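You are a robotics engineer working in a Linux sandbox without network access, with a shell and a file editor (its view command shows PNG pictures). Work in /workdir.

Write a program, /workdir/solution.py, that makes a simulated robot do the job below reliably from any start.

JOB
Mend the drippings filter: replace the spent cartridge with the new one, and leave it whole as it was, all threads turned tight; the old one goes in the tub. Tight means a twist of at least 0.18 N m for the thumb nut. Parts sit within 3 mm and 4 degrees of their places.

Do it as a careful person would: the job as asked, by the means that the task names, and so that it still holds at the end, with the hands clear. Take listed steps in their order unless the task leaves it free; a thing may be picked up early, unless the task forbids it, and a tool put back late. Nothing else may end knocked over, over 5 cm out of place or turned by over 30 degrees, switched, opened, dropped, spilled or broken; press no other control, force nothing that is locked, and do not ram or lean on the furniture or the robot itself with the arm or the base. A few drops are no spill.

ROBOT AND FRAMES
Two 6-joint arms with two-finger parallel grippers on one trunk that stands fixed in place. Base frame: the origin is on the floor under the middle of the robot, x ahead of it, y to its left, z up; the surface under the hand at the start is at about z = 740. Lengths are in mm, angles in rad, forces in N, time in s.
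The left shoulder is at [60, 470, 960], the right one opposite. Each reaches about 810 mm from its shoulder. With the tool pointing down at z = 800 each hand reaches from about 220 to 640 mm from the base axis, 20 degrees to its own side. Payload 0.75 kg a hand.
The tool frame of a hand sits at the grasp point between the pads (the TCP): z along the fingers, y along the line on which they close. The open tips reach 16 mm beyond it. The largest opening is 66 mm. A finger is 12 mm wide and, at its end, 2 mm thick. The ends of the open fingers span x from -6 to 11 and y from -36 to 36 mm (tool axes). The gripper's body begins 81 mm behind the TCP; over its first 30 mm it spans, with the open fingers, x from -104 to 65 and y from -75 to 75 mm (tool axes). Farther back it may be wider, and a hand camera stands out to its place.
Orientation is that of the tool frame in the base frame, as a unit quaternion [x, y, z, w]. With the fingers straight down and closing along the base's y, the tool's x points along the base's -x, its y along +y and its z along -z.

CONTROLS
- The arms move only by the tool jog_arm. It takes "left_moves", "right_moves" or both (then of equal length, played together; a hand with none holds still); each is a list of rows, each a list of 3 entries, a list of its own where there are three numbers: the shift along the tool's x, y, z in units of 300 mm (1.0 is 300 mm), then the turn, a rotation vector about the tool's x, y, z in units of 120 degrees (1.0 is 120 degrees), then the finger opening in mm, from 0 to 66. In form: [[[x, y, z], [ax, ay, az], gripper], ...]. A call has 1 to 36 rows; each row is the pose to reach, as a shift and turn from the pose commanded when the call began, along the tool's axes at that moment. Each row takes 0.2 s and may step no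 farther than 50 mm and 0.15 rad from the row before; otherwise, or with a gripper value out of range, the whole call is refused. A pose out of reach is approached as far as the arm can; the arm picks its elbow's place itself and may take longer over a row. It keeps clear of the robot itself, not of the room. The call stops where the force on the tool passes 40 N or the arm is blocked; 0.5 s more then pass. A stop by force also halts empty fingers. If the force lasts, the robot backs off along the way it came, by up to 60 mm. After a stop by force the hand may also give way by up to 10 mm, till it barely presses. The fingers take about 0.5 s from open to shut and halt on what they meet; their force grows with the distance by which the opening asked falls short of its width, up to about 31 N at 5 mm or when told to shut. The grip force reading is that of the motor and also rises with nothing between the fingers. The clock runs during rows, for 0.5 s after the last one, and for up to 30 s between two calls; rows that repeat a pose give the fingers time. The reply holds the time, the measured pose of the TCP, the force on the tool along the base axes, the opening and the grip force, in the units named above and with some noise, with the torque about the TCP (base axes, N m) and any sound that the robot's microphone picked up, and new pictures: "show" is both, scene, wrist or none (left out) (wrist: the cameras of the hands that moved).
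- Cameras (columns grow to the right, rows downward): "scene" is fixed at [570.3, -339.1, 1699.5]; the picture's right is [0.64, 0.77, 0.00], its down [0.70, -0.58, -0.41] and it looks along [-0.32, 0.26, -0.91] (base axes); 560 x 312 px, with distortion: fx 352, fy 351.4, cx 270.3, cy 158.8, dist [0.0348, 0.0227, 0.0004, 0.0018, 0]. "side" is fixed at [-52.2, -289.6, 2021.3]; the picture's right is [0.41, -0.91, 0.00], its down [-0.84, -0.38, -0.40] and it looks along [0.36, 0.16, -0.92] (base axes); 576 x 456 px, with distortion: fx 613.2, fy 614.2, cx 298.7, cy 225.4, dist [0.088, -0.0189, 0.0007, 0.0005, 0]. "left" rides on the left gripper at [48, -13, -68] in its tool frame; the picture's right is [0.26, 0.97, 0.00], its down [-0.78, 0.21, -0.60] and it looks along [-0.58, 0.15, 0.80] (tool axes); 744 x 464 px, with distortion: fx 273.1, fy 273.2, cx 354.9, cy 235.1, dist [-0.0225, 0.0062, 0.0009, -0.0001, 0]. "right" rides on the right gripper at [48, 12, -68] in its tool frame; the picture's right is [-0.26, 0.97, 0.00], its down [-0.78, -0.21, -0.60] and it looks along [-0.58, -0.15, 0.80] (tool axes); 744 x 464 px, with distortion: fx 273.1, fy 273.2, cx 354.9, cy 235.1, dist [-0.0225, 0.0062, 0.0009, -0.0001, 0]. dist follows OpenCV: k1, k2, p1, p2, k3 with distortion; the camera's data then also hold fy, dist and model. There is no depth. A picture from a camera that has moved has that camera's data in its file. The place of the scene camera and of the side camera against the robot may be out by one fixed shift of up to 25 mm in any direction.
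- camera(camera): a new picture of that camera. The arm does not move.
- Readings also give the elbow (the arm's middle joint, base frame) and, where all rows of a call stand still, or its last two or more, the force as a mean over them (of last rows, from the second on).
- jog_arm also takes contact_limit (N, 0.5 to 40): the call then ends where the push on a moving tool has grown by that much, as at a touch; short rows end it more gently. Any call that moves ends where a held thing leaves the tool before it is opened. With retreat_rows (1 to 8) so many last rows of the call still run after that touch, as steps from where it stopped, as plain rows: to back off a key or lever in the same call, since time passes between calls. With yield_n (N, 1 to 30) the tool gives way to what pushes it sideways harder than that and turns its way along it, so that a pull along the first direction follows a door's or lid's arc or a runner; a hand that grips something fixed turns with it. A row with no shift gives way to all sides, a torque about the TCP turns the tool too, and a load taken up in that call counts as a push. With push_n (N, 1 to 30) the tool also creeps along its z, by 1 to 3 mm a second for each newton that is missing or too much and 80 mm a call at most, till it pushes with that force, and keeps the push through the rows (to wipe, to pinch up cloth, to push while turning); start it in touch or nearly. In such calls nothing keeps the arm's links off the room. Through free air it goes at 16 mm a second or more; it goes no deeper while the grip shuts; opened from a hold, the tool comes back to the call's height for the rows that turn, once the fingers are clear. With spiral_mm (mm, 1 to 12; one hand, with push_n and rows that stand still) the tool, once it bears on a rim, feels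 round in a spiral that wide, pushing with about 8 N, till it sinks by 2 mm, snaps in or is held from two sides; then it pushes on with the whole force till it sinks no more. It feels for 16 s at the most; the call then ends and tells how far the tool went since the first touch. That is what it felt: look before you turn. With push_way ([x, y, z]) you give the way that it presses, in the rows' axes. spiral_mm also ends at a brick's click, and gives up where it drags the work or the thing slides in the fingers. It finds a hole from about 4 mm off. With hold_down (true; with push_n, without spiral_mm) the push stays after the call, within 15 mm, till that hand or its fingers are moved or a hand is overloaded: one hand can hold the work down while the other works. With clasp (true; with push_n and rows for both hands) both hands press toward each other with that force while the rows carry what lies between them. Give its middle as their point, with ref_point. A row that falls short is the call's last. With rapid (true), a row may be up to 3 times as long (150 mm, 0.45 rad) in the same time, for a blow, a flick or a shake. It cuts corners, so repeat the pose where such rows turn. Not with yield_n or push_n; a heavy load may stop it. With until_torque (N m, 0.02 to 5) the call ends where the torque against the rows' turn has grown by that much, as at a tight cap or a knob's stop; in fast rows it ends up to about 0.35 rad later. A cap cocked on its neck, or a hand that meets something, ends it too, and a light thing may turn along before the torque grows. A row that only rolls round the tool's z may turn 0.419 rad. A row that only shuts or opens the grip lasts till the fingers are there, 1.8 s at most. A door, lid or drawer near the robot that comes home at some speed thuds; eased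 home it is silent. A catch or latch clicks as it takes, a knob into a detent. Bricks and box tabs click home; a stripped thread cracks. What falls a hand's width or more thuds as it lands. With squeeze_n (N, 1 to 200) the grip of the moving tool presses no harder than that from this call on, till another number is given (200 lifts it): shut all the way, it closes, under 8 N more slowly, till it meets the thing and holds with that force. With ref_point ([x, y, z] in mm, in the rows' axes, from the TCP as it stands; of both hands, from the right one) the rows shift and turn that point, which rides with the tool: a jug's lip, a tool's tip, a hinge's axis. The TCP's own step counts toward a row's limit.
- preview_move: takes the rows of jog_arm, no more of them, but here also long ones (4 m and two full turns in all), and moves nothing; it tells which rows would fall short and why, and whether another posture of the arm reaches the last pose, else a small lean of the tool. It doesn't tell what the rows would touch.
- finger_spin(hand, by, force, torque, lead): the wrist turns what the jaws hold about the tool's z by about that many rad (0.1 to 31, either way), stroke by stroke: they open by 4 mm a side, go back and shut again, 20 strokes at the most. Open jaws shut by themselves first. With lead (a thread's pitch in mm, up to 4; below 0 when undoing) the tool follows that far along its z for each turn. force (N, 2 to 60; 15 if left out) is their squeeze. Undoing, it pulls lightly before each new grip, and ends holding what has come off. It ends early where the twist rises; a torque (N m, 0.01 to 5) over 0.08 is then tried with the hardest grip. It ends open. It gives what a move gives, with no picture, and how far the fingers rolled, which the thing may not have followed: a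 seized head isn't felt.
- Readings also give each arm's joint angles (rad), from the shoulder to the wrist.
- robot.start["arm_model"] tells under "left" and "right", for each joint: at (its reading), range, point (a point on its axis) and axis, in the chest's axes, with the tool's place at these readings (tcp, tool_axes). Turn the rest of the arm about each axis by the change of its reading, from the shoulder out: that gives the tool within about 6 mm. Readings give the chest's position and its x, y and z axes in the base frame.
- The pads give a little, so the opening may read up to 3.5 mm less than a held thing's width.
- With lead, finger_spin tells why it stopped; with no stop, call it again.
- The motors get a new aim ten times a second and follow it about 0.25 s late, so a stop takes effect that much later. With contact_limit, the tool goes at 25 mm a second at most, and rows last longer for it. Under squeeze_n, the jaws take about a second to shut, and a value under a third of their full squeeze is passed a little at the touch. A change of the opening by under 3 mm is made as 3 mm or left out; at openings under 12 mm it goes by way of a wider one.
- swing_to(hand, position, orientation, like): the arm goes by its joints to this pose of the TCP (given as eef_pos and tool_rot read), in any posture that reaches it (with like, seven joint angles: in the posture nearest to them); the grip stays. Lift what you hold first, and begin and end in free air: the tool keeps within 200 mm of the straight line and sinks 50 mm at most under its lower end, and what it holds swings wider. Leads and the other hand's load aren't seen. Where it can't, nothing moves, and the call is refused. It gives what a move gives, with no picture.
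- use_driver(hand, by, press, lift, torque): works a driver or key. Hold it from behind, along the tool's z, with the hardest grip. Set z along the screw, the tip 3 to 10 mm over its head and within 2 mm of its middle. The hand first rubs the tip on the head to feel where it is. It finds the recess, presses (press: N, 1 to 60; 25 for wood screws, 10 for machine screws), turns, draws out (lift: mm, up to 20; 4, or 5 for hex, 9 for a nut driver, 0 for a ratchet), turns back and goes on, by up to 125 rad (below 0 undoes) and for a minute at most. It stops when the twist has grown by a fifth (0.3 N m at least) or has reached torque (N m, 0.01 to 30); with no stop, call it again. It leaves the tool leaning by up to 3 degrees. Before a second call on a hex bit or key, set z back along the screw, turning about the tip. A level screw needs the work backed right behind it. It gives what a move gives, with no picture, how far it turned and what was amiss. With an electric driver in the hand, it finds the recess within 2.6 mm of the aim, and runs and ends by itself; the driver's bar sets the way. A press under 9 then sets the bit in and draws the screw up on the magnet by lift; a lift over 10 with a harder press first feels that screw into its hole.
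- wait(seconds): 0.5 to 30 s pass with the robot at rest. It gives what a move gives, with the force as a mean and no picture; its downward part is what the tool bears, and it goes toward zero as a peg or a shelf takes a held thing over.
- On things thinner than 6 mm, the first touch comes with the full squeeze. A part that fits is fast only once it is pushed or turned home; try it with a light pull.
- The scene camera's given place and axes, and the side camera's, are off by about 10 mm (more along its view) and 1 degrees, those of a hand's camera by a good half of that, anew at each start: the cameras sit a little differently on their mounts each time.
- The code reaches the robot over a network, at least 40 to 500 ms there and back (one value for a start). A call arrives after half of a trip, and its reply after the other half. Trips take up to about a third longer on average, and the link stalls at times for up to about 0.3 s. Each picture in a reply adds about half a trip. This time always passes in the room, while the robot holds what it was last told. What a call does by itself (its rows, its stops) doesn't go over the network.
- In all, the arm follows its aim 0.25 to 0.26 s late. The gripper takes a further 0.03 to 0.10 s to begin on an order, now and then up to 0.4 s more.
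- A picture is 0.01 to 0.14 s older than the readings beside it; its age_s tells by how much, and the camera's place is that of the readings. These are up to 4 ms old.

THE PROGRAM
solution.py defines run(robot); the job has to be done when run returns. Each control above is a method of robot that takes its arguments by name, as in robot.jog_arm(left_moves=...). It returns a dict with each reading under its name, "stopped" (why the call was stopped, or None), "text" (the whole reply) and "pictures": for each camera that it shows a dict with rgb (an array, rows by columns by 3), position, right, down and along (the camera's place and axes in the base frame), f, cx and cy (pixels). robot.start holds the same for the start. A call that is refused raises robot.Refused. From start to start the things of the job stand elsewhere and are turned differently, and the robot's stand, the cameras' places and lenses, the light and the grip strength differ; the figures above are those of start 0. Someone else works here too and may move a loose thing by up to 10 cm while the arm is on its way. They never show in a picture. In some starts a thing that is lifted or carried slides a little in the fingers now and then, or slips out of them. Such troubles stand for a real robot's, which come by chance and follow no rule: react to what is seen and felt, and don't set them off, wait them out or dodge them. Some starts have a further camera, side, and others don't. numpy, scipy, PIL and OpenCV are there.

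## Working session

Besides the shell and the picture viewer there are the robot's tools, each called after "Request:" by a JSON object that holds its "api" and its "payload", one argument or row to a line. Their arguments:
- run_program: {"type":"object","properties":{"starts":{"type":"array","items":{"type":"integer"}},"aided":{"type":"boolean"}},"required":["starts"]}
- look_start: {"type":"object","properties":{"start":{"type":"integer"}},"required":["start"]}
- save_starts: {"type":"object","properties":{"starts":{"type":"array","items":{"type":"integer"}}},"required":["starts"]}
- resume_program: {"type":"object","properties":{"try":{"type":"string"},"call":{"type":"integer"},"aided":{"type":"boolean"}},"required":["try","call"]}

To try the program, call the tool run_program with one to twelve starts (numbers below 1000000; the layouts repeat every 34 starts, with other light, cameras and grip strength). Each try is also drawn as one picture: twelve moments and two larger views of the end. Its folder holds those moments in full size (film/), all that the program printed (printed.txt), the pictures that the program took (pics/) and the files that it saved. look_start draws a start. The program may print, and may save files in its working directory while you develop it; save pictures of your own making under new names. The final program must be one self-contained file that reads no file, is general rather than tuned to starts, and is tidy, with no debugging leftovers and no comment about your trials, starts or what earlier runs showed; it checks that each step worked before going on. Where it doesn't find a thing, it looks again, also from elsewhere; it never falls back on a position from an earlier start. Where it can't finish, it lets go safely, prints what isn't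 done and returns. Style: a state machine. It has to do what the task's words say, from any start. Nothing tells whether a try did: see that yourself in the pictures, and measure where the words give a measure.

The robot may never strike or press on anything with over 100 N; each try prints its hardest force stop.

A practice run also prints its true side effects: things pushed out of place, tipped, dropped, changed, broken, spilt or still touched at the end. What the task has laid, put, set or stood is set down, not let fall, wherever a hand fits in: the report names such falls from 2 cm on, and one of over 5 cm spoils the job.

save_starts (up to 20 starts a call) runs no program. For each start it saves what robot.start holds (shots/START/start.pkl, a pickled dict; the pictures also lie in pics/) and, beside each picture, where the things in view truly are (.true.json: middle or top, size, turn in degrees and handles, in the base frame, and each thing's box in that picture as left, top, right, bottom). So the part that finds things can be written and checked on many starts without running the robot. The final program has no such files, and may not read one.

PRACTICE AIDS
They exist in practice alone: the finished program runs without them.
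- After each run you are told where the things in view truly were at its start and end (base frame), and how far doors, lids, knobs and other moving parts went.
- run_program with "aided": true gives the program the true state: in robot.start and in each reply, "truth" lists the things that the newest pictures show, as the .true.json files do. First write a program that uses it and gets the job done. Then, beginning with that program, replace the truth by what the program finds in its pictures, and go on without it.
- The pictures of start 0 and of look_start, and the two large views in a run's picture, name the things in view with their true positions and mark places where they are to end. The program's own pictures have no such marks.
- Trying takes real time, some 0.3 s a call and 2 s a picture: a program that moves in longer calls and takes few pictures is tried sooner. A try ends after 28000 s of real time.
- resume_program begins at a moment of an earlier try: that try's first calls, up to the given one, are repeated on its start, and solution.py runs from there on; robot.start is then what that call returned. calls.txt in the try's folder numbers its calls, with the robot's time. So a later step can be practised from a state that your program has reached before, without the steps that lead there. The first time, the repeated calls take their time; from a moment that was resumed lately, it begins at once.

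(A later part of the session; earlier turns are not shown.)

Request:
{"api": "run_program", "payload": {
  "starts": [0,5,12],
  "aided": true
}}

```text
start 0: the program ran to its end; ended at 340 s after 195 calls; force stops 0; side effects: ff pot is still touched; picture: runs/023_start0/film.png
truly, at the start (base frame, mm): drippings crock middle [397.0, 43.0, 816.0], turned -112.0 degrees; new cartridge middle [396.0, -121.0, 757.0], turned -10.0 degrees; hopper sleeve middle [397.0, 43.0, 875.0], turned -112.0 degrees; strainer basket middle [397.0, 43.0, 918.0], turned -112.0 degrees; filter lid middle [397.0, 43.0, 945.0], turned -112.0 degrees; scrap top [355.0, -305.0, 744.0], turned -113.0 degrees; tub middle [355.0, -305.0, 760.0], turned -113.0 degrees
truly, at the end (base frame, mm): drippings crock middle [396.0, 42.0, 816.0], turned -111.0 degrees; red seal disc middle [397.0, 43.0, 831.0], turned -111.0 degrees; new cartridge middle [396.0, -121.0, 757.0], turned -10.0 degrees; clamp disc middle [396.0, 42.0, 874.0], turned -111.0 degrees; hopper sleeve middle [399.0, 393.0, 795.0], turned -132.0 degrees; strainer basket middle [372.0, 234.0, 754.0], turned -97.0 degrees; filter lid middle [565.0, 348.0, 759.0], turned -73.0 degrees; thumb nut middle [258.0, 166.0, 747.0], turned 62.0 degrees; spent cartridge middle [396.0, 42.0, 851.0], turned -111.0 degrees; scrap top [355.0, -305.0, 744.0], turned -113.0 degrees; drippings filter leaflet middle [659.0, 24.0, 873.0], turned -75.0 degrees; tub middle [355.0, -305.0, 760.0], turned -113.0 degrees
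truly, parts that move: green box right inner wall turns from 90 (shut) to 0 (open) degrees: 0 at the start, 0 to 0 on the way, 0 at the end; green box right wall top turns from 90 (shut) to 0 (open) degrees: 0 at the start, 0 to 0 on the way, 0 at the end
setback at call 195 GRASP the fingers missed the clamp disc
Not done: ['the fingers missed the clamp disc']

start 5: the program ran to its end; ended at 241 s after 142 calls; force stops 0; side effects: ff clamp is still touched; picture: runs/023_start5/film.png
truly, at the start (base frame, mm): drippings crock middle [305.0, -70.0, 816.0], turned -81.0 degrees; new cartridge middle [498.0, 73.0, 757.0], turned 81.0 degrees; hopper sleeve middle [305.0, -70.0, 875.0], turned -81.0 degrees; strainer basket middle [305.0, -70.0, 918.0], turned -81.0 degrees; filter lid middle [305.0, -70.0, 945.0], turned -81.0 degrees; scrap top [398.0, -280.0, 744.0], turned -114.0 degrees; tub middle [398.0, -280.0, 760.0], turned -114.0 degrees
truly, at the end (base frame, mm): drippings crock middle [327.0, -71.0, 827.0], turned -155.0 degrees; new cartridge middle [498.0, 73.0, 757.0], turned 81.0 degrees; clamp disc middle [339.0, -67.0, 883.0], turned -155.0 degrees; hopper sleeve middle [289.0, -441.0, 795.0], turned -133.0 degrees; strainer basket middle [467.0, -105.0, 754.0], turned -138.0 degrees; filter lid middle [563.0, -380.0, 759.0], turned -130.0 degrees; thumb nut middle [342.0, -66.0, 896.0], turned 23.0 degrees; spent cartridge middle [334.0, -69.0, 860.0], turned -155.0 degrees; scrap top [398.0, -280.0, 744.0], turned -114.0 degrees; tub middle [398.0, -280.0, 760.0], turned -114.0 degrees; kit label middle [347.0, 650.0, 815.0], turned -90.0 degrees; drippings filter leaflet middle [705.0, -48.0, 873.0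], turned -92.0 degrees; label feeder middle [373.0, 650.0, 777.0], turned -90.0 degrees
setback at call 142 UNSCREW the fingers missed the thumb nut
Not done: ['the fingers missed the thumb nut']

start 12: the program ran to its end; ended at 334 s after 160 calls; force stops 1, the hardest at 46 N; side effects: ff clamp is still touched; ff nut is still touched; picture: runs/023_start12/film.png
truly, at the start (base frame, mm): drippings crock middle [398.0, 119.0, 816.0], turned -155.0 degrees; new cartridge middle [421.0, -105.0, 757.0], turned 80.0 degrees; hopper sleeve middle [398.0, 119.0, 875.0], turned -155.0 degrees; strainer basket middle [398.0, 119.0, 918.0], turned -155.0 degrees; filter lid middle [398.0, 119.0, 945.0], turned -155.0 degrees; scrap top [280.0, -168.0, 744.0], turned -103.0 degrees; tub middle [280.0, -168.0, 760.0], turned -103.0 degrees
truly, at the end (base frame, mm): drippings crock middle [342.0, 90.0, 825.0], turned -154.0 degrees; red seal disc middle [340.0, 87.0, 840.0], turned -154.0 degrees; new cartridge middle [421.0, -105.0, 757.0], turned 80.0 degrees; clamp disc middle [337.0, 80.0, 882.0], turned -164.0 degrees; hopper sleeve middle [418.0, 421.0, 795.0], turned -145.0 degrees; strainer basket middle [325.0, 284.0, 754.0], turned -123.0 degrees; filter lid middle [485.0, 271.0, 759.0], turned -131.0 degrees; thumb nut middle [336.0, 77.0, 901.0], turned 138.0 degrees; spent cartridge middle [338.0, 84.0, 859.0], turned -154.0 degrees; scrap top [280.0, -168.0, 744.0], turned -103.0 degrees; tub middle [280.0, -168.0, 760.0], turned -103.0 degrees; drippings filter leaflet middle [701.0, 44.0, 873.0], turned -104.0 degrees
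truly, parts that move: green box right inner wall turns from 90 (shut) to 0 (open) degrees: 0 at the start, 0 to 0 on the way, 0 at the end; green box right wall top turns from 90 (shut) to 0 (open) degrees: 0 at the start, 0 to 0 on the way, 0 at the end; green box right back ear turns from 90 (shut) to 0 (open) degrees: 0 at the start, 0 to 0 on the way, 0 at the end; green box right outer wall turns from 90 (shut) to 0 (open) degrees: 0 at the start, 0 to 0 on the way, 0 at the end; green box right lid wing turns from 90 (shut) to 0 (open) degrees: 0 at the start, 0 to 0 on the way, 0 at the end
setback at call 160 SET_DOWN stopped in row 9 (left hand): the force on the tool passed its limit at 46 N (the readings are from after the stop); the commanded pose is now the measured one
Not done: ['stopped in row 9 (left hand): the force on the tool passed its limit at 46 N (the readings are from after the stop); the commanded pose is now the measured one']
```

```bash
cd /workdir && cat > lg.sh <<'EOF'
#!/bin/bash
# lg.sh RUN FROM TO : log lines from call FROM to call TO
awk -v a=${2:-0} -v b=${3:-99999} '/^[0-9]/{n=$1} n>=a&&n<=b' /workdir/runs/$1/log.txt | sed -E 's/ +/ /g; s/\[ /[/g; s/ \]/]/g; s/show=wrist/PIC/; s/squeeze_n=/sq/; s/ share//; s/truth/T/; s/ None//g' | grep -v -E "T (tub|scrap|kit|label|drippings filter|green|red)" | cut -c1-${4:-170}
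EOF
./lg.sh 023_start0 36 100
```

```text
36 l 1 PIC t 84.3 [385.8 41.2 979.1] [8.8 -11.5] F [2 -2 5] Tz -0.02 roll -0.00 gap 56.1 
 fit see_filter 0.70/151 [385.2 42. 827.8] [0. -0.] moved [1.4 -0.4 0.2] 
 fit see 0.75/187 [385.2 41.9 924.8] [-0.1 0.] moved [-0. 0. -0.] 
== GRASP filter lid rise 0.0
37 l 3 t 86.1 [385.7 40.5 964.1] [9. -11.9] F [3 -2 5] Tz -0.03 roll -0.00 gap 56.1 
38 l 2 sq200 t 88.0 [385.1 40.5 963.3] [8.8 -11.9] F [-2 5 4] Tz -0.04 roll -0.00 gap 28.8 
39 l 3 t 89.3 [384.6 41.8 978.9] [8.5 -11.5] F [0 -1 -9] Tz 0.0 roll -0.00 gap 28.8 
40 l 1 PIC t 90.2 [384.5 41.5 980.] [8.6 -11.6] F [0 -1 -9] Tz -0.04 roll -0.00 gap 28.8 
 T strainer basket [396.0, 44.0, 918.0] -111.0 0
 T filter lid [396.0, 44.0, 961.0] -111.0 0
 fit see_held 0.72/146 [383.8 42.5 941.5] [0.1 -0.2] moved [-0.7 -0.7 0.] 
== SET_DOWN filter lid rise 0.0
41 l 20 t 95.5 [550.8 344.8 801.1] [13.6 -3.8] F [2 -2 4] Tz -0.01 roll -0.01 gap 28.8 
42 l 1 PIC t 96.4 [550.5 344.9 799.4] [13.6 -3.8] F [2 -1 3] Tz 0.03 roll -0.01 gap 28.8 
 T filter lid [559.0, 349.0, 782.0] -73.0 1
 fit see_held 0.75/147 [549.1 345.2 760.9] [0.5 -0.1] moved [-0. 0. -0.1] 
43 l 1 t 97.6 [552.1 343.8 790.2] [14.2 -3.6] F [-6 2 2] Tz 0.07 roll -0.00 gap 28.8 
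44 l 3 t 99.0 [552.5 344.4 783.] [14.1 -3.6] F [-8 2 3] Tz -0.03 roll -0.01 gap 28.8 
45 l 3 t 100.3 [553.8 344.5 776.6] [14.1 -3.6] F [-12 2 5] Tz -0.07 roll -0.01 gap 28.8 
46 l 3 t 101.6 [556.1 344.1 776.1] [14.7 -4.] F [-8 1 16] Tz -0.02 roll -0.02 gap 28.8 
== RELEASE filter lid rise 0.0
47 l 1 t 102.6 [556.2 343.5 776.8] [14.6 -4.] F [-9 3 -1] Tz -0.05 roll -0.01 gap 28.8 
48 l 2 sq200 t 104.1 [556.7 344.5 777.1] [14.7 -3.8] F [-3 1 0] Tz 0.04 roll -0.01 gap 55.9 
49 l 4 t 105.7 [558.2 343.8 819.3] [14.7 -3.8] F [-1 0 -8] Tz 0.04 roll -0.01 gap 55.9 
50 l 1 PIC t 106.6 [558.6 343.5 820.2] [14.8 -3.8] F [0 1 -7] Tz 0.02 roll -0.01 gap 55.9 
 T filter lid [565.0, 348.0, 759.0] -73.0 0
 fit see 0.80/183 [555.4 344.6 738.6] [-0. -0.1] moved [-0.1 0.9 0.4] 
== CHOOSE rise 0.0
== APPROACH strainer basket left 0 yaw -53 -38 TABLE [360. 232. 740.] rise 0.0
51 l 20 t 112.2 [386.4 39.7 983.] [0.5 -0.7] F [4 -4 2] Tz 0.03 roll -0.00 gap 37.8 
52 l 1 PIC t 113.1 [386.4 39.7 983.1] [0.5 -0.7] F [1 0 0] Tz -0.02 roll -0.00 gap 37.8 
 fit see_filter 0.74/254 [384.9 42.6 827.3] [0.1 -0.1] moved [-0.3 0.6 -0.5] 
 fit see 0.76/412 [385.1 42.4 903.8] [0.1 -0.2] moved [-0. 0. -0.] 
53 l 4 t 115.3 [385.1 41.1 942.1] [-0.3 0.3] F [3 -5 4] Tz -0.01 roll -0.00 gap 37.8 
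54 l 1 PIC t 116.2 [385.1 41. 941.7] [-0.3 0.3] F [3 -5 4] Tz -0.04 roll -0.00 gap 37.8 
 fit see_filter 0.75/264 [385.5 42.2 827.7] [-0. -0.2] moved [0.5 -0.5 0.4] 
 fit see 0.77/384 [385.4 41.9 904.2] [-0. -0.2] moved [-0. -0. -0.] 
== GRASP strainer basket rise 0.0
55 l 3 t 118.0 [386.1 39.5 928.8] [-0.1 0.] F [3 -3 4] Tz 0.01 roll -0.00 gap 37.8 
56 l 1 t 118.9 [386.8 38.8 928.5] [0. -0.2] F [-3 5 -2] Tz -0.01 roll 0.00 gap 37.8 
57 l 2 sq200 t 120.3 [387.5 38.3 929.6] [0.3 -0.3] F [-4 4 0] Tz 0.02 roll 0.00 gap 13.0 
58 l 4 t 122.0 [389.8 37.8 963.2] [0.3 -0.1] F [-12 14 -5] Tz 0.02 roll -0.00 gap 13.0 
59 l 1 PIC t 123.0 [389.9 37.8 963.2] [0.3 -0.1] F [-9 12 -3] Tz 0.0 roll 0.00 gap 13.0 
 T strainer basket [399.0, 43.0, 952.0] -111.0 0
 fit see_held 0.73/293 [387.6 41.3 938.1] [-0.1 -0.3] moved [-0.3 -0.3 0.3] 
== SET_DOWN strainer basket rise 0.0
60 l 21 t 128.3 [362.7 228.5 790.1] [0.3 -0.3] F [2 -2 3] Tz 0.07 roll -0.00 gap 13.0 
61 l 1 PIC t 129.2 [362.6 228.7 789.7] [0.3 -0.3] F [1 -2 4] Tz 0.04 roll -0.00 gap 13.0 
 T strainer basket [369.0, 234.0, 779.0] -97.0 0
 fit see_held 0.75/292 [359.5 231.4 764.6] [0.1 -0.2] moved [0. -0. -0.] 
62 l 1 t 130.4 [362.6 228.6 776.3] [0.3 -0.3] F [1 -1 3] Tz 0.08 roll -0.00 gap 13.0 
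63 l 3 t 131.8 [362.3 230. 769.6] [0.3 -0.3] F [1 -2 5] Tz 0.08 roll -0.00 gap 13.0 
64 l 3 t 133.1 [362.7 230.3 764.4] [0.4 -0.4] F [0 0 12] Tz 0.02 roll -0.01 gap 13.0 
65 l 3 t 134.5 [365.3 228.3 763.8] [1. -0.7] F [-11 10 22] Tz 0.02 roll -0.01 gap 13.0 
== RELEASE strainer basket rise 0.0
66 l 1 t 135.4 [365.4 228.2 764.] [0.9 -0.8] F [-3 1 2] Tz -0.05 roll -0.00 gap 13.0 
67 l 2 sq200 t 136.7 [365.6 228.1 764.2] [1. -0.8] F [-2 0 -1] Tz -0.04 roll -0.01 gap 38.0 
68 l 4 t 138.2 [365.5 228.4 804.9] [0.9 -0.8] F [-1 1 -8] Tz -0.03 roll -0.01 gap 38.0 
69 l 1 PIC t 139.2 [365.8 228.5 805.4] [0.9 -0.8] F [0 1 -8] Tz -0.05 roll -0.01 gap 38.0 
 T strainer basket [372.0, 234.0, 754.0] -97.0 0
 fit see 0.82/390 [362.4 231.3 739.6] [0.2 -0.1] moved [-0.2 0.6 0.8] 
== CHOOSE rise 0.0
== APPROACH hopper sleeve left 0 yaw 7 -13 TABLE [392. 392. 740.] rise 0.0
70 l 14 t 143.2 [383.9 94. 965.] [0.1 -0.1] F [2 -1 6] Tz -0.03 roll 0.98 gap 31.9 
71 l 1 PIC t 144.1 [383.8 93.9 964.5] [0. -0.1] F [2 -1 4] Tz -0.01 roll 0.98 gap 31.9 
 T clamp disc [397.0, 43.0, 874.0] -112.0 0
 T thumb nut [397.0, 43.0, 887.0] -112.0 0
 T spent cartridge [397.0, 43.0, 851.0] -112.0 0
 fit see_filter 0.66/314 [385.7 40.7 825.] [0.8 -0.6] moved [0.3 -1.5 -2.6] 
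 fit see 0.62/152 [386.2 40.8 816.8] [0.2 -0.5] moved [0.6 -0. -0.] 
72 l 3 t 145.9 [383.8 92.9 936.8] [-0.2 0.2] F [2 -1 5] Tz -0.05 roll 0.98 gap 31.9 
73 l 1 PIC t 146.9 [383.6 92.9 936.3] [-0.2 0.3] F [1 -1 5] Tz 0.0 roll 0.98 gap 31.9 
 fit see_filter 0.67/257 [385.7 40.7 826.1] [0.5 0.2] moved [-0.1 -0. 1.1] 
 fit see 0.60/150 [385.4 40.5 819.2] [0.9 0.4] moved [-0.2 -0.2 1.3] 
== GRASP hopper sleeve rise 0.0
74 l 3 t 148.5 [383.7 94.6 921.2] [-0.9 -0.6] F [1 -2 5] Tz 0.01 roll 0.97 gap 31.9 
75 l 2 sq200 t 149.9 [383.6 94.6 921.] [-0.9 -0.6] F [1 -2 7] Tz 0.0 roll 0.98 gap 3.1 
76 l 9 t 152.4 [386.6 96.5 999.8] [-1.3 0.1] F [-11 12 -8] Tz -0.01 roll 0.97 gap 3.1 
77 l 1 PIC t 153.4 [387. 96.1 1001.] [-1.2 0.] F [-12 14 -8] Tz 0.02 roll 0.97 gap 3.1 
 T hopper sleeve [400.0, 46.0, 954.0] -111.0 1
 fit see_held 0.83/152 [389. 44.5 898.3] [0.3 -0.7] moved [0.8 1.4 -0.3] 
== SET_DOWN hopper sleeve rise 0.0
78 l 20 t 158.4 [405.3 444.8 866.5] [-1.3 -0.2] F [0 0 3] Tz 0.05 roll -0.16 gap 3.1 
79 l 1 PIC t 159.4 [405.1 444.9 866.2] [-1.4 -0.2] F [1 0 3] Tz 0.03 roll -0.16 gap 3.1 
 T hopper sleeve [396.0, 397.0, 820.0] -131.0 0
 fit see_held 0.69/152 [388.7 394.9 763.5] [0. 0.2] moved [0.1 0.2 -0.6] 
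80 l 1 t 160.7 [408. 442.6 854.4] [-1.4 -0.1] F [-8 2 -1] Tz 0.0 roll -0.16 gap 3.1 
81 l 3 t 162.4 [406.7 441. 846.5] [-1.6 -0.] F [0 1 3] Tz 0.03 roll -0.15 gap 3.1 
82 l 3 t 163.7 [407.8 440.8 840.6] [-1.2 0.1] F [2 -1 8] Tz 0.07 roll -0.15 gap 3.1 
83 l 3 t 165.0 [409. 441.7 840.] [-0.8 0.1] F [-2 1 26] Tz 0.01 roll -0.15 gap 3.1 
== RELEASE hopper sleeve rise 0.0
84 l 1 t 166.0 [408.8 441.6 840.5] [-0.8 0.1] F [-4 0 2] Tz -0.07 roll -0.15 gap 3.1 
85 l 2 sq200 t 167.3 [408.9 441.4 840.5] [-0.8 0.2] F [2 1 -1] Tz 0.04 roll -0.15 gap 32.1 
86 l 4 t 169.0 [410.4 440.3 882.8] [-1.1 0.] F [0 -1 -7] Tz -0.05 roll -0.16 gap 32.1 
87 l 1 PIC t 169.9 [410.6 440.3 883.2] [-1.1 0.] F [0 0 -7] Tz -0.05 roll -0.16 gap 32.1 
 T hopper sleeve [399.0, 393.0, 795.0] -132.0 0
 fit see 0.55/262 [390.6 392.1 740.6] [0.3 -0.8] moved [-2.3 -0.2 3.2] 
== CHOOSE rise 0.0
== APPROACH thumb nut left 0 yaw -53 -98 TABLE [248. 168. 740.] rise 0.0
88 l 19 t 174.9 [387.2 37.5 938.3] [-0.5 -0.1] F [-12 18 -6] Tz 0.06 roll -0.00 gap 42.2 
89 l 1 PIC t 175.8 [387.2 37.3 938.4] [-0.5 -0.1] F [-12 16 -4] Tz 0.05 roll -0.00 gap 42.2 
 fit see_filter 0.72/325 [385.6 41.5 826.7] [0. -0.3] moved [-0.1 0.8 0.6] 
 fit see 0.70/100 [385.9 41.3 879.1] [0.4 -0.7] moved [0.3 0.1 0.4] 
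90 l 3 t 177.8 [385.9 37.3 913.3] [-0.6 0.7] F [4 -3 4] Tz 0.02 roll -0.00 gap 42.2 
91 l 1 PIC t 178.7 [385.4 37.7 912.] [-0.6 0.8] F [0 1 3] Tz 0.01 roll -0.00 gap 42.2 
 fit see_filter 0.69/317 [385.4 41.1 826.8] [0.2 -0.2] moved [-0.1 -0.4 0.1] 
 fit see 0.65/121 [385.4 40.9 879.6] [0.9 -0.5] moved [-0.2 0. 0.4] 
== UNSCREW thumb nut rise 0.8
92 l 2 sq200 t 180.1 [385.5 38.3 909.2] [-0.6 0.9] F [5 -5 3] Tz 0.02 roll -0.00 gap 38.2 
93 l 7 t 182.2 [385.9 37.6 908.2] [-0.5 0.8] F [3 -6 4] Tz 0.01 roll -2.59 gap 38.2 
94 l 3 t 183.6 [385.4 40. 894.7] [0.1 0.] F [12 -17 -1] Tz -0.05 roll -2.60 gap 38.2 
95 l 1 t 184.5 [385.2 40.7 893.4] [0.1 0.1] F [4 -4 4] Tz 0.0 roll -2.60 gap 38.2 
96 l 2 sq200 t 185.8 [384.8 40.7 892.9] [0. 0.2] F [-4 8 1] Tz -0.06 roll -2.60 gap 27.3 
97 l 2 t 187.0 [384.7 40.6 892.7] [0.1 0.3] F [8 -8 18] Tz 0.03 roll -2.60 gap 27.3 
98 l 3 t 188.3 [384.6 40.4 892.7] [0.1 0.1] F [5 -6 19] Tz -0.03 roll -2.31 gap 27.3 
99 l 2 t 189.4 [384.5 40.4 892.8] [0.1 0.2] F [-8 12 5] Tz -0.04 roll -2.30 gap 27.3 
100 l 12 t 192.7 [386. 41.4 893.4] [0.2 0.3] F [10 -12 16] Tz -0.06 roll 2.59 gap 27.3 
```

```bash
cd /workdir && ./lg.sh 023_start0 101 130 | grep -v "T \(hop\|str\|fil\|new\|spent\|clamp\)"; echo ...; ./lg.sh 023_start0 131 165 | grep -E "fit see |T thumb|T drip"; ./lg.sh 023_start0 166 200 | grep -v "T \(hop\|str\|fil\|new\|spent\)"
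```

```text
101 l 1 PIC t 193.7 [385.9 41.5 893.4] [0.3 0.2] F [11 -12 17] Tz -0.07 roll 2.60 gap 27.3 
 T drippings crock [397.0, 43.0, 816.0] -111.0 0
 T thumb nut [397.0, 43.0, 888.0] -174.0 0
 fit see_filter 0.65/301 [385.7 40.2 826.9] [0.1 0.4] moved [0.2 -0.8 0.1] 
 fit see 0.55/97 [385.8 40.2 880.] [-0.1 0.5] moved [-0. -0.4 0.3] 
102 l 1 t 194.9 [385.9 41.7 893.5] [0.3 0.2] F [-1 1 -2] Tz -0.01 roll 2.60 gap 27.3 
103 l 2 sq200 t 196.2 [385.9 41.6 893.7] [0.3 0.2] F [0 1 -2] Tz -0.03 roll 2.60 gap 38.2 
104 l 13 t 199.5 [385.7 41.2 894.1] [0.2 0.] F [-2 2 -2] Tz -0.01 roll -2.59 gap 38.2 
105 l 1 t 200.5 [385.7 39.7 894.3] [0.2 -0.4] F [1 -1 -1] Tz -0.04 roll -2.59 gap 38.2 
106 l 2 sq200 t 201.8 [386.2 40.4 894.5] [0.2 -0.3] F [6 -6 3] Tz 0.03 roll -2.59 gap 27.1 
107 l 2 t 203.0 [386.3 40.3 894.1] [0.3 -0.3] F [8 -11 16] Tz -0.03 roll -2.59 gap 27.1 
108 l 13 t 206.3 [385.7 40.1 894.4] [0.4 -0.5] F [4 -3 10] Tz -0.04 roll 2.59 gap 27.1 
109 l 1 PIC t 207.2 [385.8 40.1 894.4] [0.4 -0.6] F [2 -3 8] Tz -0.07 roll 2.60 gap 27.1 
 T thumb nut [397.0, 43.0, 889.0] 121.0 0
 fit see_filter 0.68/300 [385.3 40.3 827.] [0.1 0.4] moved [-0.4 0. 0.1] 
 fit see 0.54/95 [385.6 40.1 881.2] [0. 0.4] moved [0.3 -0.5 1.1] 
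110 l 1 t 208.7 [385.9 40.2 894.6] [0.4 -0.6] F [6 -9 0] Tz 0.02 roll 2.60 gap 27.1 
111 l 2 sq200 t 210.0 [385.8 40.3 894.7] [0.4 -0.6] F [6 -8 0] Tz 0.03 roll 2.60 gap 38.0 
112 l 13 t 213.3 [385.6 40. 893.1] [0.3 -0.8] F [-2 3 -3] Tz -0.03 roll -2.59 gap 38.0 
113 l 1 t 214.2 [386. 39. 895.3] [0.6 -1.2] F [12 -16 -2] Tz -0.04 roll -2.59 gap 38.0 
114 l 1 t 215.2 [385.7 39.3 895.4] [0.5 -1.1] F [1 0 -2] Tz -0.03 roll -2.59 gap 38.0 
115 l 1 t 216.1 [385.5 39.5 895.5] [0.5 -1.] F [0 -1 -2] Tz 0.02 roll -2.59 gap 38.0 
116 l 2 sq200 t 217.5 [386.1 40.7 895.3] [0.5 -1.] F [12 -14 5] Tz -0.01 roll -2.59 gap 26.9 
117 l 2 t 218.6 [386.1 40.6 895.1] [0.7 -1.2] F [12 -15 16] Tz 0.01 roll -2.59 gap 26.7 
118 l 13 t 221.9 [385.6 39.9 894.9] [0.8 -1.2] F [2 -4 8] Tz -0.03 roll 2.59 gap 26.7 
119 l 1 PIC t 222.8 [385.6 39.9 894.8] [0.8 -1.3] F [2 -4 10] Tz -0.08 roll 2.60 gap 26.7 
 T thumb nut [397.0, 43.0, 890.0] 54.0 0
 fit see_filter 0.68/298 [385. 40.3 826.7] [-0. 0.2] moved [-0.3 -0. -0.3] 
 fit see 0.55/95 [385.5 40. 881.9] [-0.3 0.6] moved [0.5 -0.5 0.9] 
120 l 1 t 224.1 [385.6 39.9 895.] [0.8 -1.3] F [-3 4 0] Tz -0.03 roll 2.60 gap 26.7 
121 l 2 sq200 t 225.4 [385.8 39.8 895.2] [0.8 -1.3] F [-2 3 1] Tz 0.02 roll 2.60 gap 37.6 
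122 l 13 t 228.8 [385.5 40.5 893.5] [0.7 -1.3] F [-5 7 -5] Tz -0.01 roll -2.59 gap 37.6 
123 l 1 t 229.7 [386.1 39.5 896.7] [1. -1.6] F [12 -15 -1] Tz -0.03 roll -2.59 gap 37.6 
124 l 1 t 230.6 [385.8 40.1 896.1] [0.9 -1.5] F [3 -4 3] Tz -0.01 roll -2.58 gap 37.6 
125 l 1 t 231.6 [385.7 40.1 895.2] [1. -1.6] F [0 1 -2] Tz -0.02 roll -2.58 gap 37.6 
126 l 2 sq200 t 232.9 [386. 40.4 895.3] [1. -1.5] F [-1 1 0] Tz 0.01 roll -2.58 gap 26.5 
127 l 2 t 234.0 [385.9 40.3 895.] [1. -1.5] F [6 -9 15] Tz 0.03 roll -2.58 gap 26.5 
128 l 13 t 237.6 [385.7 40.2 893.8] [1.1 -1.5] F [9 -11 16] Tz -0.01 roll 2.59 gap 25.2 
129 l 1 PIC t 238.5 [385.6 40.2 893.7] [1.1 -1.6] F [9 -12 14] Tz -0.05 roll 2.59 gap 25.2 
 T thumb nut [397.0, 43.0, 891.0] -10.0 0
 fit see_filter 0.67/302 [384.9 40.5 826.8] [-0.3 0.9] moved [-0.1 0.2 0.1] 
 fit see 0.51/88 [385.6 39.7 882.9] [-0.4 0.9] moved [1.1 -1.6 0.9] 
130 l 1 t 239.9 [385.7 40.2 893.9] [1.1 -1.6] F [6 -6 2] Tz -0.03 roll 2.60 gap 25.2 
...
 T thumb nut [397.0, 43.0, 891.0] -71.0 0
 fit see 0.49/95 [385.7 39.8 883.6] [-0.6 1.1] moved [1. -1.6 0.9] 
 T thumb nut [397.0, 43.0, 892.0] -131.0 0
 fit see 0.53/88 [384.7 42.7 881.] [0.1 0.5] moved [-0.3 2.3 -2.5] 
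 T thumb nut [397.0, 43.0, 893.0] 169.0 0
 fit see 0.50/84 [385.5 39.5 885.6] [-0.2 1.] moved [1. -1.6 4.5] 
166 l 1 t 295.0 [385.1 39.2 899.1] [0.7 -1.] F [9 -12 -2] Tz 0.02 roll -2.58 gap 37.8 
167 l 2 sq200 t 296.3 [385.8 39.8 899.5] [0.9 -0.9] F [-4 5 -7] Tz -0.01 roll -2.58 gap 26.7 
168 l 2 t 297.4 [386.1 39.6 899.] [0.9 -1.] F [8 -11 18] Tz -0.07 roll -2.58 gap 26.7 
169 l 13 t 300.7 [385.4 39.5 899.] [0.8 -1.] F [3 -5 13] Tz -0.02 roll 2.59 gap 26.7 
170 l 1 PIC t 301.7 [385.5 39.6 899.] [0.8 -1.] F [4 -6 14] Tz -0.03 roll 2.59 gap 26.7 
 T drippings crock [396.0, 43.0, 816.0] -111.0 0
 T clamp disc [397.0, 42.0, 874.0] -111.0 0
 T thumb nut [397.0, 43.0, 894.0] 107.0 1
 fit see_filter 0.71/298 [384.8 39.9 826.6] [0. 0.6] moved [0.2 -0.5 -0.1] 
 fit see 0.50/96 [385.4 40. 885.3] [-0.4 1.] moved [0.6 -0.5 -0.2] 
171 l 1 t 303.0 [385.3 39.3 900.1] [0.8 -1.1] F [-8 11 -1] Tz -0.02 roll 2.59 gap 26.7 
172 l 2 sq200 t 304.4 [385.3 39.1 900.7] [0.8 -1.1] F [0 0 -2] Tz 0.03 roll 2.60 gap 41.8 
173 l 7 t 306.5 [385.6 39. 901.4] [0.9 -1.2] F [-1 2 -1] Tz -0.02 roll 0.01 gap 41.8 
== GRASP thumb nut rise 6.7
174 l 1 t 307.4 [387.1 37.6 902.3] [0.6 -1.1] F [-12 14 -2] Tz 0.01 roll -0.00 gap 41.8 
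175 l 2 sq200 t 308.7 [387.4 37.9 902.2] [0.3 -0.9] F [-12 15 0] Tz -0.02 roll -0.00 gap 26.9 
176 l 3 t 310.1 [387. 38.6 918.4] [0.3 -1.1] F [0 1 -6] Tz 0.0 roll -0.00 gap 26.9 
177 l 1 PIC t 311.0 [386.9 38.4 919.2] [0.3 -1.2] F [-1 0 -6] Tz -0.01 roll -0.00 gap 26.9 
 T thumb nut [396.0, 43.0, 910.0] 107.0 0
 fit see_held 0.64/96 [385.1 40.8 902.6] [0.6 0.3] moved [0.2 0.4 0.3] 
== SET_DOWN thumb nut rise 6.7
178 l 17 t 315.8 [248.6 163.2 780.5] [-0. -1.1] F [6 -10 -7] Tz 0.01 roll -0.71 gap 26.9 
179 l 1 PIC t 316.7 [248.4 163.4 780.5] [-0. -1.1] F [7 -9 -6] Tz 0.05 roll -0.71 gap 26.9 
 T thumb nut [259.0, 169.0, 772.0] 62.0 0
 fit see_held 0.61/95 [249.1 166.6 764.] [0.3 -1.1] moved [0. 0.3 0.1] 
180 l 1 t 317.9 [248.3 161.8 767.8] [0.3 -2.1] F [1 -3 4] Tz 0.0 roll -0.72 gap 26.9 
181 l 3 t 319.3 [248.2 162.2 763.2] [0.3 -2.1] F [0 -1 5] Tz 0.05 roll -0.72 gap 26.9 left hand out of reach, approached as far as the arm can: row 3 (row 3: the arm woul
182 l 3 t 320.4 [248. 162.5 762.6] [0.3 -2.] F [-2 4 3] Tz 0.05 roll -0.72 gap 26.9 left hand out of reach, approached as far as the arm can: row 2 (row 2: the arm would 
== RELEASE thumb nut rise 6.7
183 l 1 t 321.4 [248. 160.8 766.5] [-0.4 -1.2] F [-1 3 -6] Tz -0.08 roll -0.72 gap 26.9 
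184 l 2 sq200 t 322.7 [247.5 159.6 766.9] [-0.5 -1.4] F [-1 0 -5] Tz -0.04 roll -0.72 gap 42.0 
185 l 4 t 324.2 [249.1 154.8 819.] [-0.3 -1.4] F [0 0 -9] Tz -0.03 roll -0.71 gap 42.0 
186 l 1 PIC t 325.1 [249.2 154.7 819.5] [-0.3 -1.5] F [0 0 -8] Tz -0.04 roll -0.71 gap 42.0 
 T thumb nut [258.0, 166.0, 747.0] 62.0 0
 fit see 0.79/92 [248.7 164.1 739.9] [-0.2 -0.5] moved [0.1 0.1 -10.] 
== CHOOSE rise 6.2
== APPROACH clamp disc left 0 yaw -53 39 TABLE [616. 456. 740.] rise 6.2
187 l 17 t 329.8 [387.8 33.4 938.6] [-0.1 -0.6] F [3 -3 6] Tz -0.02 roll -0.00 gap 42.0 
188 l 1 PIC t 330.7 [387.6 33.6 938.] [-0.2 -0.5] F [2 -2 5] Tz -0.01 roll -0.00 gap 42.0 
 fit see_filter 0.71/318 [384.8 41.1 826.7] [0.2 -0.4] moved [-0. 1.2 0.1] 
 fit see 0.51/202 [385.1 40.8 867.7] [0. 0.2] moved [0.2 -0. 1.] 
189 l 4 t 332.8 [389.1 31.3 924.3] [0.3 -1.2] F [10 -11 4] Tz 0.0 roll -0.00 gap 42.0 
190 l 1 PIC t 333.8 [389.1 31.3 924.1] [0.3 -1.2] F [8 -11 3] Tz -0.02 roll -0.00 gap 42.0 
 fit see_filter 0.74/291 [384.7 40.8 826.8] [0.1 -0.1] moved [-0.1 -0.2 0.1] 
 fit see 0.52/220 [385. 40.5 867.5] [-0.1 0.2] moved [0.3 -0.3 0.7] 
== GRASP clamp disc rise 6.2
191 l 5 t 336.0 [388.9 33.1 895.9] [0.1 -0.4] F [1 -1 4] Tz 0.0 roll -0.00 gap 42.0 
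192 l 1 t 336.9 [388.2 34.2 901.6] [-0.2 0.] F [-12 15 -2] Tz -0.01 roll -0.00 gap 42.0 
193 l 1 t 337.9 [388.3 34.2 902.] [-0.2 -0.] F [-6 8 0] Tz 0.03 roll -0.00 gap 42.0 
194 l 1 t 338.8 [388.4 34. 902.] [-0.2 -0.] F [5 -4 4] Tz 0.01 roll -0.00 gap 42.0 
195 l 2 sq200 t 340.1 [389.1 34.5 902.] [-0. 0.1] F [-1 4 3] Tz 0.01 roll -0.00 gap 5.2 
== SETBACK the fingers missed the clamp disc
== RECOVER clamp disc rise 6.2
== GIVE_UP clamp disc rise 6.2
== cpu 22.51
```

```bash
cd /workdir && grep -h "out of reach" runs/023*/log.txt | sed 's/.*gap/gap/' | cut -c1-400 | head -5; grep -n "==" runs/023_start5/log.txt | tail -8 | cut -c1-150; ./lg.sh 023_start5 112 145 | grep -v "T \(hop\|str\|fil\|new\|spent\|clamp\)"
```

```text
gap 26.9  left hand out of reach, approached as far as the arm can: row 3 (row 3: the arm would meet the robot's body; short by 5.0 mm and 0.0 rad)
gap 26.9  left hand out of reach, approached as far as the arm can: row 2 (row 2: the arm would meet the robot's body; short by 6.0 mm and 0.0 rad)
149:== RELEASE hopper sleeve rise 0.0
156:== CHOOSE rise 0.0
157:== APPROACH thumb nut right 0 yaw 60 2 TABLE [ 440. -456.  739.] rise 0.0
166:== UNSCREW thumb nut rise -0.6
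242:== SETBACK the fingers missed the thumb nut
243:== RECOVER thumb nut rise -0.4
244:== GIVE_UP thumb nut rise -0.4
245:== cpu 17.87
112 r 13 t 197.7 [292.1 -68.7 888.9] [0.2 -0.1] F [-2 -4 6] Tz 0.85 roll 2.54 gap 24.8 
113 r 1 PIC t 198.6 [292.2 -68.7 888.9] [0.2 -0.1] F [-2 -4 7] Tz 0.8 roll 2.55 gap 24.7 
 T drippings crock [303.0, -73.0, 816.0] -64.0 0
 T thumb nut [303.0, -73.0, 887.0] 113.0 0
 fit see_filter 0.71/334 [292.1 -72.8 826.5] [-0.1 -1.1] moved [-2.7 -3.3 -0.5] 
 fit see 0.60/80 [292.3 -73.2 878.2] [0.3 -0.6] moved [0.3 0.6 0.4] 
114 r 1 t 199.9 [292.2 -68.6 889.] [0.2 0.2] F [6 11 7] Tz 0.01 roll 2.55 gap 24.7 
115 r 2 sq200 t 201.2 [293.3 -69.4 889.1] [0.2 0.2] F [2 4 0] Tz 0.0 roll 2.55 gap 37.7 
116 r 13 t 204.4 [293.7 -70.3 889.2] [0.3 -0.] F [-1 -3 -3] Tz -0.06 roll -2.59 gap 37.7 
117 r 1 t 205.3 [293.8 -72.2 893.6] [0.3 -0.1] F [6 9 -3] Tz 0.02 roll -2.58 gap 37.7 
118 r 1 t 206.2 [293.6 -73.1 893.1] [0.1 -0.4] F [-2 -3 1] Tz -0.04 roll -2.58 gap 37.7 
119 r 1 t 207.1 [293.5 -73.3 892.6] [0.1 -0.4] F [0 0 3] Tz 0.01 roll -2.58 gap 37.7 
120 r 2 sq200 t 208.4 [292.8 -73. 892.3] [-0.2 -0.4] F [-5 -6 0] Tz 0.02 roll -2.59 gap 27.0 
121 r 2 t 209.4 [292.8 -72.7 891.9] [-0.2 -0.3] F [5 11 14] Tz -0.02 roll -2.59 gap 27.0 
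122 r 13 t 212.7 [289.9 -75.2 888.5] [-0.6 -1.1] F [-2 -1 9] Tz 0.72 roll 2.54 gap 25.0 
123 r 1 PIC t 213.6 [289.9 -75.2 888.4] [-0.6 -1.2] F [-4 -5 7] Tz 0.75 roll 2.55 gap 25.0 
 T drippings crock [299.0, -69.0, 816.0] 59.0 0
 T thumb nut [299.0, -69.0, 887.0] -123.0 0
 fit see_filter 0.71/319 [289. -68.3 826.5] [-0.1 -0.9] moved [-3. 4.5 0.] 
 fit see 0.54/78 [289.3 -68.6 878.1] [0.2 -0.6] moved [0.3 0.5 -0.1] 
124 r 1 t 215.0 [289.7 -75.2 888.7] [-0.6 -1.2] F [-3 -2 -5] Tz 0.0 roll 2.55 gap 25.0 
125 r 2 sq200 t 216.3 [290.1 -75.3 888.8] [-0.6 -1.2] F [1 3 0] Tz 0.0 roll 2.55 gap 38.0 
126 r 13 t 219.6 [291.2 -73.1 889.5] [-0.5 -0.5] F [0 5 -2] Tz -0.08 roll -2.59 gap 38.6 
127 r 1 t 220.5 [291.7 -69.4 893.] [0.2 0.7] F [8 13 0] Tz -0.01 roll -2.58 gap 38.0 
128 r 1 t 221.4 [290.6 -69.9 891.8] [-0.2 0.7] F [-5 -6 1] Tz 0.03 roll -2.59 gap 38.0 
129 r 1 t 222.2 [290.4 -70.3 891.9] [-0.7 0.8] F [-4 -6 -4] Tz -0.01 roll -2.60 gap 38.0 
130 r 1 t 223.1 [291.4 -69.3 892.4] [-0.1 1.] F [4 6 0] Tz 0.04 roll -2.59 gap 38.0 
131 r 2 sq200 t 224.4 [290.3 -68.1 892.] [-0.1 1.1] F [3 4 0] Tz -0.02 roll -2.58 gap 26.3 
132 r 2 t 225.7 [290.7 -68.5 891.6] [-0. 1.3] F [3 6 10] Tz 0.01 roll -2.59 gap 26.3 
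133 r 13 t 229.0 [295.2 -68.3 891.9] [0.4 1.5] F [4 4 11] Tz -0.03 roll 2.58 gap 13.1 
134 r 1 PIC t 230.0 [293. -65.1 891.7] [0.3 2.2] F [3 8 0] Tz 0.07 roll 2.59 gap 0.0 stopped in row 1 (right hand): the held thing left the tool; the commanded pose is no
 T drippings crock [305.0, -86.0, 818.0] -152.0 2
 fit see_filter 0.19/339 [287.3 -74.2 831.8] [0.6 0.5] moved [-1.7 -5.9 5.3] BAD
135 r 1 t 231.2 [293. -64.9 891.7] [0.3 2.2] F [3 7 0] Tz 0.05 roll 2.59 gap 0.0 
136 r 2 sq200 t 232.5 [292.1 -64.5 891.5] [0.4 2.1] F [2 3 0] Tz -0.02 roll 2.59 gap 38.0 
137 r 13 t 235.8 [294.4 -68.9 897.8] [0.5 1.9] F [0 -3 6] Tz -0.09 roll -2.58 gap 38.6 
138 r 1 t 236.6 [291.1 -75.6 891.4] [-0.3 -0.1] F [1 -4 9] Tz -0.17 roll -2.56 gap 38.9 
139 r 1 t 237.5 [292.6 -73.9 892.1] [0.3 0.4] F [0 -7 7] Tz -0.21 roll -2.56 gap 39.0 
140 r 1 t 238.4 [293.3 -72.7 892.7] [0.5 0.7] F [-1 -8 5] Tz -0.14 roll -2.56 gap 38.9 
141 r 1 t 239.3 [293. -70.7 891.4] [-0.4 1.7] F [-4 -10 8] Tz -0.13 roll -2.59 gap 38.7 
142 r 2 sq200 t 240.6 [287.9 -67.1 887.8] [-0.9 1.8] F [-6 -4 3] Tz -0.03 roll -2.59 gap 0.0 
== SETBACK the fingers missed the thumb nut
== RECOVER thumb nut rise -0.4
== GIVE_UP thumb nut rise -0.4
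== cpu 17.87
```

```bash
cd /workdir && grep -E "^==|fit see " runs/023_start12/log.txt | tail -22 | cut -c1-130; ./lg.sh 023_start12 146 165 | grep -v "T \(hop\|str\|fil\|new\|spent\|clamp\)"
```

```text
== GRASP hopper sleeve rise 0.0
== SET_DOWN hopper sleeve rise 0.0
== RELEASE hopper sleeve rise 0.0
    fit see share 0.57/308 [425.7 413.6 742.5] [ 0.4 -0.7] moved [-0.5  4.2  0.9] 
== CHOOSE rise 0.0
== APPROACH thumb nut left 0 yaw -46 -67 TABLE [248.  24. 740.] rise 0.0
    fit see share 0.74/98 [399.3 113.  879.8] [ 0.5 -0.9] moved [-0.1 -0.   0.3] 
    fit see share 0.67/117 [399.4 112.8 880.3] [ 0.9 -0.4] moved [-0.6 -0.2  0.1] 
== UNSCREW thumb nut rise 0.5
    fit see share 0.51/82 [399.6 112.5 881.2] [-0.1  0. ] moved [ 0.1 -0.7  0.8] 
    fit see share 0.52/89 [400.  112.5 881.7] [-0.6  0.4] moved [ 0.5 -0.7  0.7] 
    fit see share 0.56/90 [399.9 112.6 882.7] [-0.3  0.3] moved [ 0.7 -0.7  0.9] 
    fit see share 0.61/84 [399.9 112.3 883.8] [-0.4  0.5] moved [ 1.  -1.2  1.3] 
    fit see share 0.56/87 [399.9 112.1 884.6] [-0.5  0.7] moved [ 1.  -1.2  0.7] 
    fit see share 0.56/82 [400.1 112.  885.8] [-0.5  1.1] moved [ 1.2 -1.6  1.4] 
    fit see share 0.58/88 [399.8 112.3 886.1] [-0.5  1.2] moved [ 1.2 -1.3  0.4] 
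== GRASP thumb nut rise 6.5
== SET_DOWN thumb nut rise 6.5
== SETBACK stopped in row 9 (left hand): the force on the tool passed its limit at 46 N (the readings are from after the stop); th
== RECOVER thumb nut rise 6.5
== GIVE_UP thumb nut rise 6.5
== cpu 19.88
146 l 1 t 307.9 [399.7 112. 899.3] [2. -1.8] F [1 -1 -1] Tz -0.01 roll -2.58 gap 38.0 
147 l 2 sq200 t 309.5 [400.2 112.3 899.3] [2.2 -1.7] F [5 -5 3] Tz 0.02 roll -2.58 gap 26.6 
148 l 2 t 310.9 [400.4 112.5 899.5] [2.3 -1.7] F [5 -4 14] Tz 0.02 roll -2.58 gap 26.6 
149 l 13 t 314.7 [399.7 112. 897.9] [2.3 -1.7] F [2 -4 8] Tz -0.03 roll 2.59 gap 25.8 
150 l 1 PIC t 315.9 [399.8 112. 897.9] [2.3 -1.7] F [2 -4 12] Tz -0.07 roll 2.60 gap 25.8 
 T thumb nut [398.0, 120.0, 893.0] 144.0 0
 fit see_filter 0.77/307 [399.2 112.8 827.6] [-0.6 0.8] moved [-0.2 -0. -0.1] 
 fit see 0.58/88 [399.8 112.3 886.1] [-0.5 1.2] moved [1.2 -1.3 0.4] 
151 l 1 t 317.7 [399.6 111.8 897.7] [2.3 -1.7] F [-5 5 0] Tz 0.0 roll 2.59 gap 25.8 
152 l 2 sq200 t 320.1 [399.5 112.1 897.7] [2.3 -1.6] F [4 -4 1] Tz 0.01 roll 2.59 gap 41.8 
153 l 7 t 322.5 [399.4 112. 897.8] [2.3 -1.7] F [-2 2 -2] Tz 0.02 roll 0.02 gap 41.8 
== GRASP thumb nut rise 6.5
154 l 1 t 323.7 [401.3 109.5 902.9] [0.8 -1.1] F [-11 10 -2] Tz 0.04 roll 0.00 gap 41.8 
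155 l 1 t 325.0 [402.2 109.4 903.8] [0.9 -1.] F [2 -3 0] Tz 0.02 roll 0.01 gap 41.8 
156 l 1 t 326.2 [402. 110.6 902.8] [0.8 -0.6] F [-5 6 0] Tz -0.03 roll 0.01 gap 41.8 
157 l 2 sq200 t 327.9 [401.7 110.4 902.4] [0.7 -0.6] F [-9 8 0] Tz 0.01 roll 0.01 gap 27.0 
158 l 3 t 329.4 [398.9 112.9 906.8] [-0.3 0.6] F [-6 7 -20] Tz 0.0 roll 0.01 gap 27.0 
159 l 1 PIC t 330.6 [399.1 112.8 907.3] [-0.3 0.6] F [-6 6 -20] Tz -0.01 roll 0.01 gap 27.0 
 T drippings crock [395.0, 123.0, 821.0] -154.0 1
 T thumb nut [396.0, 123.0, 898.0] 144.0 1
 fit see_held 0.58/90 [396.7 115.5 890.7] [0.7 -0.8] moved [-0.3 0.5 -0.4] 
== SET_DOWN thumb nut rise 6.5
160 l 11 t 333.7 [339.9 65.2 897.4] [4.4 -1.9] F [-2 7 -8] Tz -0.07 roll 0.01 gap 23.6 stopped in row 9 (left hand): the force on the tool passed its limit at 46 N (the r
== SETBACK stopped in row 9 (left hand): the force on the tool passed its limit at 46 N (the readings are from after the stop); the commanded pose is now the measured one
== RECOVER thumb nut rise 6.5
== GIVE_UP thumb nut rise 6.5
== cpu 19.88
```

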